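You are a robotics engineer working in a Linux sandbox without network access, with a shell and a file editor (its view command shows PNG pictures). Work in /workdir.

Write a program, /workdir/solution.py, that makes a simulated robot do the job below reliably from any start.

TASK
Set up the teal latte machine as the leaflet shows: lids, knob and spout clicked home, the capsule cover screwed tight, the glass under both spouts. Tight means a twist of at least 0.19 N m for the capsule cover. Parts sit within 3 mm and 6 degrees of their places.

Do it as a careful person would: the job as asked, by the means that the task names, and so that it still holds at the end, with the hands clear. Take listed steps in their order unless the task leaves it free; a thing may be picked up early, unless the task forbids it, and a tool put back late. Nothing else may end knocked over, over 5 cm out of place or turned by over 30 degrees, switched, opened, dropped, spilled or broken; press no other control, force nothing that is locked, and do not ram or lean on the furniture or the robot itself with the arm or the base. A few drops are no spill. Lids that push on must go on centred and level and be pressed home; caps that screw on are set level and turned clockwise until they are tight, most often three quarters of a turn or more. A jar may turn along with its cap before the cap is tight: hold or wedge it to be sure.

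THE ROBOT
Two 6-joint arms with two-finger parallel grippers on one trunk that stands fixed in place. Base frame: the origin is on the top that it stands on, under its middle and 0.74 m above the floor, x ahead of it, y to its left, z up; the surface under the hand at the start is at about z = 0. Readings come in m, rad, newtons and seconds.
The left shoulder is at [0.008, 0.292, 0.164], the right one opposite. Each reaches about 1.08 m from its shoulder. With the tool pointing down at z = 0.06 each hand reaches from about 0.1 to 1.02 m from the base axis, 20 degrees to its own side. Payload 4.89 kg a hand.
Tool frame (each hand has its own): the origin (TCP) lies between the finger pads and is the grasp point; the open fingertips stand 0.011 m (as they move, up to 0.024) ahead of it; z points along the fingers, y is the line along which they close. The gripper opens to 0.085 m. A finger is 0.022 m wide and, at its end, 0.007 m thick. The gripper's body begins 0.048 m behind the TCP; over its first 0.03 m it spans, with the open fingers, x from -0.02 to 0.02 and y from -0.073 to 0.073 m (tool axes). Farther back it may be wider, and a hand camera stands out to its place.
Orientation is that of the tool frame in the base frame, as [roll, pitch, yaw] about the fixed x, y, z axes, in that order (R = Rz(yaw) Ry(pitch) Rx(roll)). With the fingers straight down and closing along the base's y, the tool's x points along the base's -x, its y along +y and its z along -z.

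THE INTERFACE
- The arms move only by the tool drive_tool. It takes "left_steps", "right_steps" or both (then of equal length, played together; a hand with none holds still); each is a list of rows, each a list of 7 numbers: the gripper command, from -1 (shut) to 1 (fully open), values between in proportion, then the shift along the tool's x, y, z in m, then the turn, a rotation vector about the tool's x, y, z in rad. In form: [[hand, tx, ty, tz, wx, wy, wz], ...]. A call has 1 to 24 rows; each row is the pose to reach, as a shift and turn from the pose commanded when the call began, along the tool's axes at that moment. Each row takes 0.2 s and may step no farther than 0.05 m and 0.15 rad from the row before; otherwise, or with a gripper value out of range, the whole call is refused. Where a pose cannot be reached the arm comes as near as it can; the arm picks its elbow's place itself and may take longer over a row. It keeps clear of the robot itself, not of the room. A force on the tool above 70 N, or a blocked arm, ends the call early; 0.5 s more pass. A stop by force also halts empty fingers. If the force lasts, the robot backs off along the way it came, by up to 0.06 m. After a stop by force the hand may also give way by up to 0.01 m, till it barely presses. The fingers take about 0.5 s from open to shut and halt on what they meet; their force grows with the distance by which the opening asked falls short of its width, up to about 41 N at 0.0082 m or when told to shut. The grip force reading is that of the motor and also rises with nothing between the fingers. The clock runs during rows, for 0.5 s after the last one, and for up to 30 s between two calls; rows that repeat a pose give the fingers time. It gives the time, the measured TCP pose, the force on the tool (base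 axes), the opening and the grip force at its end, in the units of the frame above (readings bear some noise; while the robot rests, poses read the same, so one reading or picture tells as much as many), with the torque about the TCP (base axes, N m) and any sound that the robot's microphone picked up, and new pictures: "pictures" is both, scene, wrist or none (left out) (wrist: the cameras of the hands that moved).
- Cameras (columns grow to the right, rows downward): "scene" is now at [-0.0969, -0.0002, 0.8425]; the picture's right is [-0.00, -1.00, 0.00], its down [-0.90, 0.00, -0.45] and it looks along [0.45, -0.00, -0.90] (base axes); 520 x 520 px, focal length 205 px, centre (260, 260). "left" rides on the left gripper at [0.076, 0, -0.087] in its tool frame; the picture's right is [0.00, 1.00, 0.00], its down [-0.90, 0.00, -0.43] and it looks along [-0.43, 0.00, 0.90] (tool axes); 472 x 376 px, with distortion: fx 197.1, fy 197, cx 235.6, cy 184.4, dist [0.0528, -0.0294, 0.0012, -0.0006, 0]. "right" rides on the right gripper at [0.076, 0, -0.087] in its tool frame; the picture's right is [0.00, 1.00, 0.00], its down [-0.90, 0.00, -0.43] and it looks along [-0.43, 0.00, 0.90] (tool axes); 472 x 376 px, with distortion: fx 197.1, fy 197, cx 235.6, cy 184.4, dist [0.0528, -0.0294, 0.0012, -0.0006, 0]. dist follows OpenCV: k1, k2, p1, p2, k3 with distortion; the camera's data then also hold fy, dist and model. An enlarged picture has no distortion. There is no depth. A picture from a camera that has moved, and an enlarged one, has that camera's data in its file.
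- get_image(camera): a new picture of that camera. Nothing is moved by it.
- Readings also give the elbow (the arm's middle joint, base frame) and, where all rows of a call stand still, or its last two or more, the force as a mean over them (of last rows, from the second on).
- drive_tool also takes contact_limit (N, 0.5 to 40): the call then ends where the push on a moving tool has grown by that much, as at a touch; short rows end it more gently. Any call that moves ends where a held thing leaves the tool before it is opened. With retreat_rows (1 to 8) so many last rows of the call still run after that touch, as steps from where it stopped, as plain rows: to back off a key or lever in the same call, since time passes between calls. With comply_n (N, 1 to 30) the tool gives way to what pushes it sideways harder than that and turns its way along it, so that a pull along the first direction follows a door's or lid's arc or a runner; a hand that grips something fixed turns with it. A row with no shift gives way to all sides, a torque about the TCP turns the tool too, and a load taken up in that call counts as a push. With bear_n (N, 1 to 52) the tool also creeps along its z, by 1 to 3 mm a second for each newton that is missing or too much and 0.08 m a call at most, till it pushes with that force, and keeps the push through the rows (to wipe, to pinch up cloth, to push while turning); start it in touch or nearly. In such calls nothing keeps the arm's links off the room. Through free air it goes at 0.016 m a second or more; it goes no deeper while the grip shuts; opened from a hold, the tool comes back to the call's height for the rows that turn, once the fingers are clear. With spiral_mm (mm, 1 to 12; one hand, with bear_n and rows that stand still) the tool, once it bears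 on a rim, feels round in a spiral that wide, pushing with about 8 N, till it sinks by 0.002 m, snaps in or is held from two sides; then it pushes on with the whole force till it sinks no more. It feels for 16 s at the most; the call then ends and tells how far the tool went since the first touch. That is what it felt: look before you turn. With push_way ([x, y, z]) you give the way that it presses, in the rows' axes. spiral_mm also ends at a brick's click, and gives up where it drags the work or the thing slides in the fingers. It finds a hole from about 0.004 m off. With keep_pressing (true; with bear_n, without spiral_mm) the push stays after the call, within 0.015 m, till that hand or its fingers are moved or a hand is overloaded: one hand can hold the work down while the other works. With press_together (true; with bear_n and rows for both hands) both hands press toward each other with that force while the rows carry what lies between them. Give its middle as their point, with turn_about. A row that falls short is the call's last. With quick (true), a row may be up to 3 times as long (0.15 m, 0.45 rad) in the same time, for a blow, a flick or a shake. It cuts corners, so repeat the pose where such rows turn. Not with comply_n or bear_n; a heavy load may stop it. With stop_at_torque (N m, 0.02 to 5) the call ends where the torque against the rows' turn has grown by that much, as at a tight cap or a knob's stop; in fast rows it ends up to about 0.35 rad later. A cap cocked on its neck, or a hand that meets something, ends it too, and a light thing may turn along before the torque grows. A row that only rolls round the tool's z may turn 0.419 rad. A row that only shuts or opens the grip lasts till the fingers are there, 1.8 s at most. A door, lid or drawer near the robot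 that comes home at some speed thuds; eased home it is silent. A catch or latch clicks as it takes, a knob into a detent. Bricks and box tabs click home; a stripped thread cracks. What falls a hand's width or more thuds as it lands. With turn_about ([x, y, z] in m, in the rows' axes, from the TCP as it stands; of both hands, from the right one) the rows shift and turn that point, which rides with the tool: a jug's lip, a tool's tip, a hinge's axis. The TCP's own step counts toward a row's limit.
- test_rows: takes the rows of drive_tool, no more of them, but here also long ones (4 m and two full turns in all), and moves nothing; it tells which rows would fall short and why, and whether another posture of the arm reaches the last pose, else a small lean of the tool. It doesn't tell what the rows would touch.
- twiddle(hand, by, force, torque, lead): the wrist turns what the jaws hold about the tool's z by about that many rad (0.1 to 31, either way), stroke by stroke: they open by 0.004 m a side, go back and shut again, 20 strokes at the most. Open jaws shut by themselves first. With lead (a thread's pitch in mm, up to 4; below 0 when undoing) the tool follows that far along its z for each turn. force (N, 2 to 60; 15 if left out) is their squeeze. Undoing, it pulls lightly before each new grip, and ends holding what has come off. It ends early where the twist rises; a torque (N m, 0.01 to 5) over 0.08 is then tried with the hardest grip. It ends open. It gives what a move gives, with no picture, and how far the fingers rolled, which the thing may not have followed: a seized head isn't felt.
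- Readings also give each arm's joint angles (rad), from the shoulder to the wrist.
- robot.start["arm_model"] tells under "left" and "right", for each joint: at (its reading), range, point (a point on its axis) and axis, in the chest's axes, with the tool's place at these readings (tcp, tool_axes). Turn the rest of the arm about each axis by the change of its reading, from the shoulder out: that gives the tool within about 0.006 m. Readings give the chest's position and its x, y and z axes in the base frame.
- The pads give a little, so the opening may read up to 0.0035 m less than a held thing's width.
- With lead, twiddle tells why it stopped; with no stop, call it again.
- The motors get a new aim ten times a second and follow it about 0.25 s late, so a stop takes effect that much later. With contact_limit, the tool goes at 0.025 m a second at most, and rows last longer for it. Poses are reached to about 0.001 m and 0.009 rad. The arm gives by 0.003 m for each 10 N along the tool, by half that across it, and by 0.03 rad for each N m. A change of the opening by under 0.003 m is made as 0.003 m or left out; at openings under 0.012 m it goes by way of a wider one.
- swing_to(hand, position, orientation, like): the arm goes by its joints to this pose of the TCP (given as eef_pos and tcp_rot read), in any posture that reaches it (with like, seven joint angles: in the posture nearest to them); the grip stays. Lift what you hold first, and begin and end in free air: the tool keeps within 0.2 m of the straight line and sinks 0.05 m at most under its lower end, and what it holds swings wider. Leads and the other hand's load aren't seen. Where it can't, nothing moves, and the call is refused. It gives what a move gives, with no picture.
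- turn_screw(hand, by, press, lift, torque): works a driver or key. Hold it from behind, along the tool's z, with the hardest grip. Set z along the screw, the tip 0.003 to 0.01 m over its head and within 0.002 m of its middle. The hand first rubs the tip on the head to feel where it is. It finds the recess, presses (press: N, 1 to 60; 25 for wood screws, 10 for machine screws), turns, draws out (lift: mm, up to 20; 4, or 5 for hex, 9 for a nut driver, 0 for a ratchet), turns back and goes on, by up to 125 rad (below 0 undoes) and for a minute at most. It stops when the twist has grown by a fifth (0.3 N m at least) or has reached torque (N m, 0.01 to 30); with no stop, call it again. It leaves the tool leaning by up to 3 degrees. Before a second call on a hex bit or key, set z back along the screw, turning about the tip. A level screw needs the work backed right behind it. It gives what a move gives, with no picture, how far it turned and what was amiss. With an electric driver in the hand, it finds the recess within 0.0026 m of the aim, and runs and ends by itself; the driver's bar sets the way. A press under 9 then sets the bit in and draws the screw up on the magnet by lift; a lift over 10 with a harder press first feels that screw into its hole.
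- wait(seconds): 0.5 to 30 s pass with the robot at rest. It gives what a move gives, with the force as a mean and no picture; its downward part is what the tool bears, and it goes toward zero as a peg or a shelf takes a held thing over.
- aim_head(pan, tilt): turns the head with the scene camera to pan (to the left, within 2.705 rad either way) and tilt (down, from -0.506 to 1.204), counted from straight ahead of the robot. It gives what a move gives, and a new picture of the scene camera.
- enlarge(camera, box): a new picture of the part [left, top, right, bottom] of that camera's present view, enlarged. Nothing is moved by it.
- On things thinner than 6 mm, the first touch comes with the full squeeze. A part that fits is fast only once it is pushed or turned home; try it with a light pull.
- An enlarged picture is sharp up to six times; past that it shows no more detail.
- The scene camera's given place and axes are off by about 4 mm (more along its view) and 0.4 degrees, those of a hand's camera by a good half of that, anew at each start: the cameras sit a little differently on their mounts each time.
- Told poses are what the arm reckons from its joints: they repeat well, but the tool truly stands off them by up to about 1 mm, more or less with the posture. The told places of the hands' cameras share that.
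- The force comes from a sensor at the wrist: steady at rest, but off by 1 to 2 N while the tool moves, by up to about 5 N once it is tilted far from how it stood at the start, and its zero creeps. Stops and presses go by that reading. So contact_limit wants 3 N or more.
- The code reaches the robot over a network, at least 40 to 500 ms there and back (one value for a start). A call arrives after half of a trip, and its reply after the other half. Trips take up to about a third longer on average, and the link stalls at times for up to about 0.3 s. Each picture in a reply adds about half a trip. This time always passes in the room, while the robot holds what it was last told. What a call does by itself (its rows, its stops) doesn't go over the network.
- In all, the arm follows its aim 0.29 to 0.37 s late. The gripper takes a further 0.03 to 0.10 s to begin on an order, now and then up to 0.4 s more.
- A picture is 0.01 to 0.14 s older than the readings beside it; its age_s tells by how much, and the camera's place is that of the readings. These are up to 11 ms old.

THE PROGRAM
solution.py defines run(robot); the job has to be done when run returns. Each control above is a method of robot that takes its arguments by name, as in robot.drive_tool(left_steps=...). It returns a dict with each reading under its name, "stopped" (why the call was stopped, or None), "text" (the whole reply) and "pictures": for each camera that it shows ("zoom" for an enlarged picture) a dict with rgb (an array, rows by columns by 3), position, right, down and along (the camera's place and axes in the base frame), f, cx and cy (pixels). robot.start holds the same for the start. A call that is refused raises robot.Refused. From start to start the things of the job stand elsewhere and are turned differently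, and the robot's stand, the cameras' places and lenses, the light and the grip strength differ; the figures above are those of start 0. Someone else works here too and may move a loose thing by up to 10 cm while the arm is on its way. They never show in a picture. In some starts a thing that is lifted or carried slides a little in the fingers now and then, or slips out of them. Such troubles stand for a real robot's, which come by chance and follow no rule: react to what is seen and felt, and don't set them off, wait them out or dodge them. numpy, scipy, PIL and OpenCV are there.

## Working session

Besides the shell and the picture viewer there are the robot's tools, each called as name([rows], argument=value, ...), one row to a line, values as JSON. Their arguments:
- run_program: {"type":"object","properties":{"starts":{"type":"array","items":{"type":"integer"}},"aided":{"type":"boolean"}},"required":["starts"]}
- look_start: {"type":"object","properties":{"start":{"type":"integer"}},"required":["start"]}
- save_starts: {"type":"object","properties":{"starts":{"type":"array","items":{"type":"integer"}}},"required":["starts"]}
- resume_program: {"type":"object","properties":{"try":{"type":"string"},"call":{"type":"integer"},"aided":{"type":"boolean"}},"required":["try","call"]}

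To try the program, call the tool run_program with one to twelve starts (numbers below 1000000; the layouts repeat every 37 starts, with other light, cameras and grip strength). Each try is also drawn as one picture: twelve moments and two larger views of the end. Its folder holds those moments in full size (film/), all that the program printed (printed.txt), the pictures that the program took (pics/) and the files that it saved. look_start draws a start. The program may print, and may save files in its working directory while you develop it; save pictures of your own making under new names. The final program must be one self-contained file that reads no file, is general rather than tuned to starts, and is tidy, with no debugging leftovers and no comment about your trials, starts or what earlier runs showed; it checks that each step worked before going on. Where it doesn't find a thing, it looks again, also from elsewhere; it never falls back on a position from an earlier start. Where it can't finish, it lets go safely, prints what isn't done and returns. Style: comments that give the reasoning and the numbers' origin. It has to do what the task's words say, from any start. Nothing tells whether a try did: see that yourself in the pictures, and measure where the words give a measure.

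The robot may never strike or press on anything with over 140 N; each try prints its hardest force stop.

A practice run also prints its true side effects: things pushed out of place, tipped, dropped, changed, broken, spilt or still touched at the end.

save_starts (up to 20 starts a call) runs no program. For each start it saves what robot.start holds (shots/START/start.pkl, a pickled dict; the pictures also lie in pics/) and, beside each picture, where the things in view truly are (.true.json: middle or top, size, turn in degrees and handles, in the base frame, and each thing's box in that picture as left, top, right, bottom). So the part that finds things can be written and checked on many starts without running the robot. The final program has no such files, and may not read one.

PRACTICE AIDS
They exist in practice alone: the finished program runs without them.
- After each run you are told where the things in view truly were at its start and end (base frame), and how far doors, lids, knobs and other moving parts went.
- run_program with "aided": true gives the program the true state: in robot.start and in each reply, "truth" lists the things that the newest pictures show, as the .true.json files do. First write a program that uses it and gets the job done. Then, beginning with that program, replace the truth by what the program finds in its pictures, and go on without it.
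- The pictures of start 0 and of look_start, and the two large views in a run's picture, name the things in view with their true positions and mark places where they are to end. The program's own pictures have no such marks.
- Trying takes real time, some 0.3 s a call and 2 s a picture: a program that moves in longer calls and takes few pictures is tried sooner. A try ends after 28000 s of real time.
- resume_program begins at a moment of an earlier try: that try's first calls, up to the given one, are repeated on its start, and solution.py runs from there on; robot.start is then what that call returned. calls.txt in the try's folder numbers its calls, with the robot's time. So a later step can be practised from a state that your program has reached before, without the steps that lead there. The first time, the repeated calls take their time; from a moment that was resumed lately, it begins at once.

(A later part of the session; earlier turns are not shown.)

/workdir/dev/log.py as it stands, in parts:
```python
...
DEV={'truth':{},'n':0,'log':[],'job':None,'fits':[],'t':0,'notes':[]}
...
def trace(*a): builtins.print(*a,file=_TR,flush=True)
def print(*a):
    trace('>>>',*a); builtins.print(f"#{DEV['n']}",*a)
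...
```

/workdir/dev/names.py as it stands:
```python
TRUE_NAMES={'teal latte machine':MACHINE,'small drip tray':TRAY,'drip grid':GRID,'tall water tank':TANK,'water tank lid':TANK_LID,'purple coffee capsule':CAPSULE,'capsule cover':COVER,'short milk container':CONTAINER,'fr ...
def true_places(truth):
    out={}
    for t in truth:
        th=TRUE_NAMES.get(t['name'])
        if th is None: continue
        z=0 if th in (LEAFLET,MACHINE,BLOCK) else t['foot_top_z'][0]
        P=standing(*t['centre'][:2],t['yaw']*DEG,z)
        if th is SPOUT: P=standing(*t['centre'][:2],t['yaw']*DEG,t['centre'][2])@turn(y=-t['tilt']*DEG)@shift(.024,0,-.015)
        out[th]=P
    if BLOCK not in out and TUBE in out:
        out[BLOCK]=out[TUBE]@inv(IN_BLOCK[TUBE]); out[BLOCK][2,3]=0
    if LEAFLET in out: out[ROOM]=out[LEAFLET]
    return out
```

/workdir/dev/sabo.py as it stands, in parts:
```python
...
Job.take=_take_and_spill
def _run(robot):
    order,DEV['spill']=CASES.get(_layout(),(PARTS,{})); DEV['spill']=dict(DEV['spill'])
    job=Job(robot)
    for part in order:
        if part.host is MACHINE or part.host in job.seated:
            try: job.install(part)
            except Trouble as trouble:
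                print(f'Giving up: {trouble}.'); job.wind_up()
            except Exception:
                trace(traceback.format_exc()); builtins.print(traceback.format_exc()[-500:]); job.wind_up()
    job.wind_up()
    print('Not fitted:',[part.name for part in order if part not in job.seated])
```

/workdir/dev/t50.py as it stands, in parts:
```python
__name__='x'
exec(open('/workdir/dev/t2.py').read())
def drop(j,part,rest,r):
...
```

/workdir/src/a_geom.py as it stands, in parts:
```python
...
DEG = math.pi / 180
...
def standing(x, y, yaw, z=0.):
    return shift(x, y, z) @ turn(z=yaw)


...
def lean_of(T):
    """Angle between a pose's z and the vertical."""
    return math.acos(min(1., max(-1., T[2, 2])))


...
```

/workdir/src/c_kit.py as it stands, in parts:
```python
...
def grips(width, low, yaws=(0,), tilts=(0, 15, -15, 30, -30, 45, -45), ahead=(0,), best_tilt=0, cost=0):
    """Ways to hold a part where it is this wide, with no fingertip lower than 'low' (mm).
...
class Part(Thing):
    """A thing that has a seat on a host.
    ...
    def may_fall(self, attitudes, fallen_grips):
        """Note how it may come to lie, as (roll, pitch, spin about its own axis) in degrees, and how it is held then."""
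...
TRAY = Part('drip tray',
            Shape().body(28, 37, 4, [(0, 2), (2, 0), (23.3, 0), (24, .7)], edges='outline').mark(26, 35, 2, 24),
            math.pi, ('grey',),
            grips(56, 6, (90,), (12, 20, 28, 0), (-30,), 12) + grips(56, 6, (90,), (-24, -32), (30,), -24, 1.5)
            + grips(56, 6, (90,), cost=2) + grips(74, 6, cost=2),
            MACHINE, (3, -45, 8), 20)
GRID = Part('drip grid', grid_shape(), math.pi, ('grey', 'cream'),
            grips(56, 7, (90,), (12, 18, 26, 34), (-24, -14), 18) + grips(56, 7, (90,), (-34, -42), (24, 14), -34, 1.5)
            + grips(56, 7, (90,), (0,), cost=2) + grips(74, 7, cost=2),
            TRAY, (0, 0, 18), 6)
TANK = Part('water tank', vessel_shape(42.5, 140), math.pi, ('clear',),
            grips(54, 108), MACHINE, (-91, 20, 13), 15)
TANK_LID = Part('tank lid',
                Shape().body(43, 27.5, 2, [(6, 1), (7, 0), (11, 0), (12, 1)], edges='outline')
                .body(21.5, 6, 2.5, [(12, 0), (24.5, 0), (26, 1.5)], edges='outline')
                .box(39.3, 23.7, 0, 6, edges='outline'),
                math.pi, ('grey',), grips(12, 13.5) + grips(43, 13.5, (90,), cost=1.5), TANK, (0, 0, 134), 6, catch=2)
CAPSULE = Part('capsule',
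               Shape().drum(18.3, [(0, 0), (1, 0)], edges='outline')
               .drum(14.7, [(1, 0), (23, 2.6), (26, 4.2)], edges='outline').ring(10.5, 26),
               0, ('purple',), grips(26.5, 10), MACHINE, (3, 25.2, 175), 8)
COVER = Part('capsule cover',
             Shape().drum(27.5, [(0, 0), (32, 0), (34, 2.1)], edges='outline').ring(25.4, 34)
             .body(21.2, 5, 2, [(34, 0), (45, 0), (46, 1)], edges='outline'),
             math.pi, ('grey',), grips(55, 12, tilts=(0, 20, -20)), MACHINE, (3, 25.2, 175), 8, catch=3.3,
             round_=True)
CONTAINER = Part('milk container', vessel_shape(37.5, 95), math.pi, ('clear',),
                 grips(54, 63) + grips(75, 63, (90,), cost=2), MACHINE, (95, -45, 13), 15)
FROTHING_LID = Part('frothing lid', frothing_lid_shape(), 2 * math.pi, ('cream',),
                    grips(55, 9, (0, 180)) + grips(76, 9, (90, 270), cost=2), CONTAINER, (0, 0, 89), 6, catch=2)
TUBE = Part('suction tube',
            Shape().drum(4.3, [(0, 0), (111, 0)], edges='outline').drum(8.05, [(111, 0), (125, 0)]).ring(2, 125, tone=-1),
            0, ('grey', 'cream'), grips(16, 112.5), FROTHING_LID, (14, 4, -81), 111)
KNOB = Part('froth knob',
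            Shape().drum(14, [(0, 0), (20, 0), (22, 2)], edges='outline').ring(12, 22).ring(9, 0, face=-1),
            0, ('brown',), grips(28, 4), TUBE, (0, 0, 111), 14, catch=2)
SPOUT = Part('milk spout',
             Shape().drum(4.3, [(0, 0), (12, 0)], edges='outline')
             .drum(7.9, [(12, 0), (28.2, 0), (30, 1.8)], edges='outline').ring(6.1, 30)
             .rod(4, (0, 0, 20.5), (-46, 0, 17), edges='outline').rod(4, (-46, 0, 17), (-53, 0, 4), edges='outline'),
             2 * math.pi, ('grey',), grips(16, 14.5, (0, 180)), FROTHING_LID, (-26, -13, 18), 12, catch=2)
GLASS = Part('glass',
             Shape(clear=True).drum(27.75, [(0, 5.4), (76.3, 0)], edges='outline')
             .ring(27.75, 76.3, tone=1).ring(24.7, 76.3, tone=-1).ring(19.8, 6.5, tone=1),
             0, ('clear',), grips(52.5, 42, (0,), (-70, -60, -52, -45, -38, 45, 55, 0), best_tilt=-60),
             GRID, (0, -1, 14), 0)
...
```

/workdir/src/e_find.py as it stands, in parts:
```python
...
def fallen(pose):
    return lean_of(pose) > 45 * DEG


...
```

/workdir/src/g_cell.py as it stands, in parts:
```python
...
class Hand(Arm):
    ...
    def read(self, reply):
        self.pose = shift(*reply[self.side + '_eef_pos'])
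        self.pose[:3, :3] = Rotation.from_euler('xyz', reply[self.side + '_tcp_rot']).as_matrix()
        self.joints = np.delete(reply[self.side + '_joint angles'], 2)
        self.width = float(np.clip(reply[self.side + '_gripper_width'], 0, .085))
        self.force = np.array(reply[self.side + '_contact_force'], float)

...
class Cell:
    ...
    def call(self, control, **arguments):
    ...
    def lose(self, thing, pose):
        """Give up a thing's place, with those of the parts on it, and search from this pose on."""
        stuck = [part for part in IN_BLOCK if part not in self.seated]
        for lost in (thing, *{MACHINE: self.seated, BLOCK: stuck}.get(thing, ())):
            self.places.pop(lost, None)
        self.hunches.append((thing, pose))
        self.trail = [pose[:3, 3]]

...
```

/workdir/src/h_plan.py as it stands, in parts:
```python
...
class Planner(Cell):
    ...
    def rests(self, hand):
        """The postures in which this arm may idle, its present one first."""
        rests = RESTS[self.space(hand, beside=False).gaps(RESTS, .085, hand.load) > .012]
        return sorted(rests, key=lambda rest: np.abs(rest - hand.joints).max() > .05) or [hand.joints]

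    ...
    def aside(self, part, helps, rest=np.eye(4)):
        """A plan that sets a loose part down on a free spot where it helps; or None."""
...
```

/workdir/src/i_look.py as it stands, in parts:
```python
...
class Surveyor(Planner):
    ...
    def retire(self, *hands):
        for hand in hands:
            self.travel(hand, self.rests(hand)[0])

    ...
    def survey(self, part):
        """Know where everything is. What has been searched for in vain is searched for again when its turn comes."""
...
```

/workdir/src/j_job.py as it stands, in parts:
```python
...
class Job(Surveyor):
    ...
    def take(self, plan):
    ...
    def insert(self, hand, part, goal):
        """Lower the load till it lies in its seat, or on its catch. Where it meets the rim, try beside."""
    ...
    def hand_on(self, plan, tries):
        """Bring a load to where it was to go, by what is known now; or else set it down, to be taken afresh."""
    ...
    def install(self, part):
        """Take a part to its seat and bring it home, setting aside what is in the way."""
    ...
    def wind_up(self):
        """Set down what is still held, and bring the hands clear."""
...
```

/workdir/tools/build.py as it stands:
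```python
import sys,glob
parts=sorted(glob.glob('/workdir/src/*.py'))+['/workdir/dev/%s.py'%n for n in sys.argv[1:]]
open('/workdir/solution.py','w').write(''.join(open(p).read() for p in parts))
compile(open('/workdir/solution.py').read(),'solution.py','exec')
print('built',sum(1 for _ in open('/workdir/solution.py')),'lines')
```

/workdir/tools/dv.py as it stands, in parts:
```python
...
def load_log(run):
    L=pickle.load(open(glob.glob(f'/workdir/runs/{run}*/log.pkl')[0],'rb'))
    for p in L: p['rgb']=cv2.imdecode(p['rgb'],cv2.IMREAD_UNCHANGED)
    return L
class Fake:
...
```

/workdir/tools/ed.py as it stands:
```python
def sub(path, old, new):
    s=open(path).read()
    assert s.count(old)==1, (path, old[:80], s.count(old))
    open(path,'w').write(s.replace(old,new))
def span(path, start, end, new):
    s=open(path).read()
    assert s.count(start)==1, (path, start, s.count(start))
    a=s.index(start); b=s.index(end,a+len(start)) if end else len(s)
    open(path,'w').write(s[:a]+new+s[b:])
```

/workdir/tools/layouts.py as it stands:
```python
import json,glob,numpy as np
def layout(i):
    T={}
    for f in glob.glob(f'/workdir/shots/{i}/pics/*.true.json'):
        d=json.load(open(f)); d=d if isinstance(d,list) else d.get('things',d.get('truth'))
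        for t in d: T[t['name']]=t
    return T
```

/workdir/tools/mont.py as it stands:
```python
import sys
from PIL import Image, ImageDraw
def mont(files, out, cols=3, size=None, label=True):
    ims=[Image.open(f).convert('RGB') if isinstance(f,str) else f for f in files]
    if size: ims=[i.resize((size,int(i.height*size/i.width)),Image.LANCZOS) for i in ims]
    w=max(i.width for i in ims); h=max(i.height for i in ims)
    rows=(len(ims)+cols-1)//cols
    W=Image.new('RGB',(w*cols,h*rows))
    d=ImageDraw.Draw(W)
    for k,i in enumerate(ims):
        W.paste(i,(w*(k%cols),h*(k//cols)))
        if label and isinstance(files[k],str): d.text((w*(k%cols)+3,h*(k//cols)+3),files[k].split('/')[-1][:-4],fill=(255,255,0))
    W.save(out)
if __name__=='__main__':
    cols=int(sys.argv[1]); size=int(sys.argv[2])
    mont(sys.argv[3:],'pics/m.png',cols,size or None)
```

```bash
cd /workdir && cat > dev/t59.py <<'E'
exec(open('/workdir/tools/dv.py').read())
for run,name,a,b in (('015_start111','froth knob',226,247),('015_start112','purple coffee capsule',78,99),('015_start112','capsule cover',148,172),('015_start114','suction tube',135,170)):
    last=None
    for p in load_log(run):
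        t=p['truth'][name]
        if a<=p['n']<=b and t!=last:
            h=[d for d in p['hands'].values()]
            print(run,p['n'],t['centre'],t.get('tilt'),'hands',[(np.round(d['pose'][:3,3]*1e3),round(lean_of(d['pose'])/DEG)) for d in h]); last=t
E
python3 dev/t59.py; sed -n '/SPILL suction/,/== take milk spout/p' runs/015_start114/trace.txt | grep -v "review\|^final\|whole met" | sed 's/stopped in row//; s/ M=[^]]*]//; s/ ff=[0-9.]*//; s/vs truth.*//' | cut -c1-140; sed -n '228,236p' runs/015_start111/calls.txt | cut -c1-250
```

```text
015_start111 228 [0.251, -0.424, 0.048] 1 hands [(array([ 252., -417.,   67.]), 165), (array([ 444., -286.,  381.]), 180)]
015_start111 233 [0.212, 0.074, 0.011] 0 hands [(array([268., 171., 163.]), 100), (array([ 444., -286.,  381.]), 180)]
015_start112 80 [0.416, -0.265, 0.051] 1 hands [(array([ 416., -265.,   72.]), 180), (array([ 258., -286.,  370.]), 180)]
015_start112 84 [0.253, -0.15, 0.013] 0 hands [(array([ 124., -129.,  160.]), 95), (array([ 258., -286.,  370.]), 180)]
015_start112 148 [0.265, 0.239, 0.023] 0 hands [(array([444., 285., 380.]), 180), (array([266., 239.,  32.]), 180)]
015_start112 151 [0.266, 0.238, 0.082] 0 hands [(array([444., 285., 380.]), 180), (array([266., 238.,  91.]), 180)]
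015_start112 155 [0.273, 0.105, 0.023] 0 hands [(array([444., 285., 380.]), 180), (array([ 112., -100.,  164.]), 100)]
015_start114 137 [0.258, -0.203, 0.101] 1 hands [(array([445., 286., 383.]), 180), (array([ 259., -203.,  176.]), 179)]
015_start114 142 [0.102, -0.081, 0.006] 88 hands [(array([445., 286., 383.]), 180), (array([165., -78., 171.]), 120)]
015_start114 164 [0.102, -0.081, 0.039] 89 hands [(array([445., 286., 383.]), 180), (array([172., -82.,  61.]), 152)]
#137 == SPILL suction tube 60
#140 t=211 == lose suction tube 
>>> Trouble: the suction tube has slipped out of the fingers.
#140 t=215 == back_off
    #150 identify suction tube -> 0.40 suction tube [ 14.52 -79.1    4.33] lean 88 
#150 t=219 == go_and_see right suction tube  
    #153 identify suction tube -> 0.75 suction tube [ 39.81 -80.38   4.33] lean 88 
#153 t=229 == take suction tube [right cost 3.6 tilt 60 w 16]
    #157 measure suction tube met 0.93 moved [-0.02 -0.33 -0.16] [ 0.17 -0.   -0.01] 
    #160 measure suction tube met 0.92 moved [ 0.05 -0.32 -0.12] [-0.02  0.    0.  ] 
    #164 measure_load suction tube met 0.88 moved [-0.    0.36 -0.06] [ 0.14 -0.01  0.  ] 
#172 t=248 == hand_on suction tube [right cost 3.6 tilt 60 w 16] 
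#172 t=248 == put suction tube [right cost 2.8 tilt 60 w 16]
    #175 measure_load suction tube met 0.91 moved [ 0.02 -0.17 -0.18] [ 0.06  0.05 -0.  ] 
    #176 measure_seat frothing lid met 0.91 moved [ 0.22  0.11 -0.23] [ 0.01 -0.    0.55] 
    #176 measure_seat frothing lid socket met 0.96 moved [-0.4   0.18  0.  ] [ 0. -0. -0.] 
    #182 t=284 drive_tool right p=[340.8 -37.2 152.7] F=[ 1.  -1.9  3.1] w=16.1  10 (right hand): TOUCH
    suction tube: load - goal [ 0.54  0.49 -0.41] F=[ 1.  -1.9  3.1]
#184 t=287 == finish right suction tube 
    #185 check suction tube met 0.79 moved [ 0.44  0.4  -0.16] [-0.21 -0.06  0.02] 
#194 t=287 == take milk spout [right cost 2.6 tilt 0 w 16]
228 338.3 s enlarge
229 373.9 s drive_tool
230 376.7 s drive_tool
231 378.8 s drive_tool
232 380.5 s drive_tool
233 380.6 s enlarge
234 380.8 s enlarge
235 380.9 s enlarge
236 384.9 s drive_tool
```

```bash
cd /workdir && python3 - <<'E'
import sys; sys.path.insert(0,'tools')
from ed import *
sub('dev/sabo.py',"def _run(robot):",'''def _rest(part,att):
    p=copy.copy(part); p.falls=[]; Part.may_fall(p,[att],[]); return p.falls[0][0]
def _lay_plan(job,part,att):
    old=part.grips; part.grips=old+part.fallen_grips
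    try: return job.aside(part,bool,_rest(part,att))
    finally: part.grips=old
def _lay(job,part,atts):
    for att in atts:
        job.survey(part); trace(f"#{DEV['n']} == LAY {part.name} {att}")
        plan=_lay_plan(job,part,att)
        if not plan and fallen(job.places[part]):
            plan=next(filter(None,(job.aside(part,lambda places:(s:=copy.copy(job),setattr(s,'places',places),_lay_plan(s,part,att))[2],r) for r,_ in part.falls if abs(lean_of(r)-lean_of(job.places[part]))<.1)),None)
            if plan: job.take(plan); job.hand_on(plan,0); job.survey(part); plan=_lay_plan(job,part,att)
        if not plan: print('cannot lay',part.name,att); return
        job.take(plan); job.hand_on(plan,0)
    job.hunches=[]; job.dropped.add(part); job.lose(part,standing(*plan.spot[:2,3]+(.04,.03),0)); job.retire(*job.hands)
    job.call('get_image',camera='scene'); t=[t for n,t in DEV['truth'].items() if TRUE_NAMES.get(n) is part][0]
    print('LAID',part.name,t['centre'],t.get('tilt'))
def _run(robot):''')
sub('dev/sabo.py',"            try: job.install(part)\n","""            try:
                if isinstance(DEV['spill'].get(part),list):
                    try: _lay(job,part,DEV['spill'].pop(part))
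                    except Trouble as trouble: print('while laying:',trouble); job.wind_up()
                job.install(part)
""")
E
cat > dev/cases1.py <<'E'
MILK=[CONTAINER,FROTHING_LID,TUBE,KNOB,SPOUT]
SIDE,HEAD=(0,90,0),(0,180,0)
CASES={0:(MILK[:4],{KNOB:[SIDE]}),
 1:([CAPSULE,COVER],{CAPSULE:[(0,105.7,0)],COVER:[(0,90,45)]}),
 2:(MILK[:2]+[SPOUT],{FROTHING_LID:[(90,0,0)],SPOUT:[(90,0,4.3)]}),
 3:(MILK,{KNOB:[SIDE,HEAD],SPOUT:[(-90,0,-4.3)]}),
 4:([CAPSULE,COVER],{CAPSULE:[(0,105.7,0),HEAD],COVER:[(0,90,90),(0,150,90)]}),
 5:([TRAY,GRID,GLASS],{GLASS:[(0,86,0)],TRAY:[(90,0,0)]}),
 6:([TANK,TANK_LID,CONTAINER],{TANK_LID:[(0,108,0)],CONTAINER:[SIDE]}),
 7:([TRAY,GRID,GLASS],{GLASS:[(0,86,0),HEAD],GRID:[(105,0,0)]}),
 8:(MILK,{FROTHING_LID:[SIDE,(180,0,0)],TUBE:60,SPOUT:60}),
 9:([TRAY,TANK,TANK_LID],{TRAY:[(90,0,0),(180,0,0)],TANK:[SIDE],TANK_LID:80}),
}
E
cat > dev/t60.py <<'E'
__name__='x'
exec(open('/workdir/dev/t2.py').read())
exec(open('/workdir/dev/cases1.py').read())
s=open('/workdir/dev/sabo.py').read(); exec(s[s.index('def _rest'):s.index('def _lay(')])
for i,(order,sp) in CASES.items():
    for part,atts in sp.items():
        if not isinstance(atts,list): continue
        j=Job(Fake(i)); j.places.update(true_places(layout(i).values()))
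        for h in j.hands: h.joints=j.rests(h)[0]
        for q in order[:order.index(part)]: j.places[q]=j.places[q.host]@q.seat; j.seated.append(q)
        out=[]
        for a in atts:
            p=_lay_plan(j,part,a); out.append(bool(p))
            if not p: break
            j.places[part]=p.spot@p.spin
        print(i,part.name,out,flush=True)
E
python3 dev/t60.py
```

```text
0 froth knob [True]
1 capsule [True]
1 capsule cover [True]
2 frothing lid [False]
2 milk spout [False]
3 froth knob [True, True]
3 milk spout [True]
4 capsule [True, True]
4 capsule cover [True, True]Traceback (most recent call last):
  File "/workdir/dev/t60.py", line 13, in <module>
    p=_lay_plan(j,part,a); out.append(bool(p))
  File "<string>", line 5, in _lay_plan
  File "/workdir/src/h_plan.py", line 201, in aside
    takes = self.takes(part, self.places)
  File "/workdir/src/h_plan.py", line 123, in takes
    pose = places[part]
           ~~~~~~^^^^^^
KeyError: <x.Part object at 0x7f6d6f3635c0>
```

```bash
cd /workdir && sed -i "s/        out=\[\]/        out=[]\n        if part not in j.places: print(i,part.name,'not in layout file'); continue/" dev/t60.py && sed -i "s/ 2:(MILK\[:2\]+\[SPOUT\],{FROTHING_LID:\[(90,0,0)\],SPOUT:\[(90,0,4.3)\]}),/ 2:(MILK[:2]+[SPOUT],{FROTHING_LID:[SIDE],SPOUT:[(-90,0,-4.3)]}),/; s/SPOUT:\[(-90,0,-4.3)\]}),\n//" dev/cases1.py && python3 - <<'E'
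s=open('/workdir/dev/cases1.py').read()
s=s.replace("3:(MILK,{KNOB:[SIDE,HEAD],SPOUT:[(-90,0,-4.3)]})","3:(MILK,{KNOB:[SIDE,HEAD],SPOUT:[(90,0,4.3)]})")
open('/workdir/dev/cases1.py','w').write(s)
E
python3 dev/t60.py
```

```text
0 froth knob [True]
1 capsule [True]
1 capsule cover [True]
2 frothing lid [True]
2 milk spout [False]
3 froth knob [True, True]
3 milk spout [True]
4 capsule [True, True]
4 capsule cover [True, True]
5 glass not in layout file
5 drip tray [True]
6 tank lid [False]
6 milk container [True]
7 glass [True, False]
7 drip grid [True]
8 frothing lid [True, False]
9 drip tray [True, True]
9 water tank [True]
```

```bash
cd /workdir && python3 - <<'E'
s=open('/workdir/dev/cases1.py').read()
s=s.replace("0:(MILK[:4],{KNOB:[SIDE]})","0:(MILK,{KNOB:[SIDE],SPOUT:[(-90,0,-4.3)]})").replace("FROTHING_LID:[SIDE],SPOUT:[(-90,0,-4.3)]","FROTHING_LID:[SIDE],SPOUT:60").replace("TANK_LID:[(0,108,0)]","TANK_LID:[(112,0,0)]")
s+="TANK_LID.fallen_grips_x=None\n"*0
open('/workdir/dev/cases1.py','w').write(s)
s=open('/workdir/dev/sabo.py').read()
s=s.replace("part.grips=old+part.fallen_grips\n","part.grips=old+part.fallen_grips+(grips(43,13.5,(90,),(60,-60,68,-68))+grips(55,6.5,(0,),(60,-60,68,-68)) if part is TANK_LID else [])\n")
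open('/workdir/dev/sabo.py','w').write(s)
E
python3 dev/t60.py | grep "^[06]"; python3 tools/build.py names log sabo cases1
```

```text
0 froth knob [True]
0 milk spout [False]
6 tank lid [True]
6 milk container [True]
built 2476 lines
```

```bash
cd /workdir && cat > dev/t61.py <<'E'
__name__='x'
exec(open('/workdir/dev/t2.py').read())
s=open('/workdir/dev/sabo.py').read(); exec(s[s.index('def _rest'):s.index('def _lay(')])
for i in (0,1,2,4,8,10,11):
    j=Job(Fake(i)); j.places.update(true_places(layout(i).values()))
    for h in j.hands: h.joints=j.rests(h)[0]
    for q in (CONTAINER,FROTHING_LID,TUBE,KNOB): j.places[q]=j.places[q.host]@q.seat; j.seated.append(q)
    print(i,[bool(_lay_plan(j,SPOUT,a)) for a in ((90,0,4.3),(-90,0,-4.3))],flush=True)
E
python3 dev/t61.py
```

```text
0 [True, False]
1 [True, True]
2 [False, False]
4 [True, True]
8 [False, False]
10 [True, False]
11 [True, True]
```

```bash
cd /workdir && python3 - <<'E'
s=open('/workdir/dev/cases1.py').read()
s=s.replace("SPOUT:[(90,0,4.3)]","SPOUT:[X]").replace("SPOUT:[(-90,0,-4.3)]","SPOUT:[(90,0,4.3)]").replace("SPOUT:[X]","SPOUT:[(-90,0,-4.3)]")
open('/workdir/dev/cases1.py','w').write(s); print(s)
E
python3 tools/build.py names log sabo cases1
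```

```text
MILK=[CONTAINER,FROTHING_LID,TUBE,KNOB,SPOUT]
SIDE,HEAD=(0,90,0),(0,180,0)
CASES={0:(MILK,{KNOB:[SIDE],SPOUT:[(90,0,4.3)]}),
 1:([CAPSULE,COVER],{CAPSULE:[(0,105.7,0)],COVER:[(0,90,45)]}),
 2:(MILK[:2]+[SPOUT],{FROTHING_LID:[SIDE],SPOUT:60}),
 3:(MILK,{KNOB:[SIDE,HEAD],SPOUT:[(-90,0,-4.3)]}),
 4:([CAPSULE,COVER],{CAPSULE:[(0,105.7,0),HEAD],COVER:[(0,90,90),(0,150,90)]}),
 5:([TRAY,GRID,GLASS],{GLASS:[(0,86,0)],TRAY:[(90,0,0)]}),
 6:([TANK,TANK_LID,CONTAINER],{TANK_LID:[(112,0,0)],CONTAINER:[SIDE]}),
 7:([TRAY,GRID,GLASS],{GLASS:[(0,86,0),HEAD],GRID:[(105,0,0)]}),
 8:(MILK,{FROTHING_LID:[SIDE,(180,0,0)],TUBE:60,SPOUT:60}),
 9:([TRAY,TANK,TANK_LID],{TRAY:[(90,0,0),(180,0,0)],TANK:[SIDE],TANK_LID:80}),
}

built 2476 lines
```

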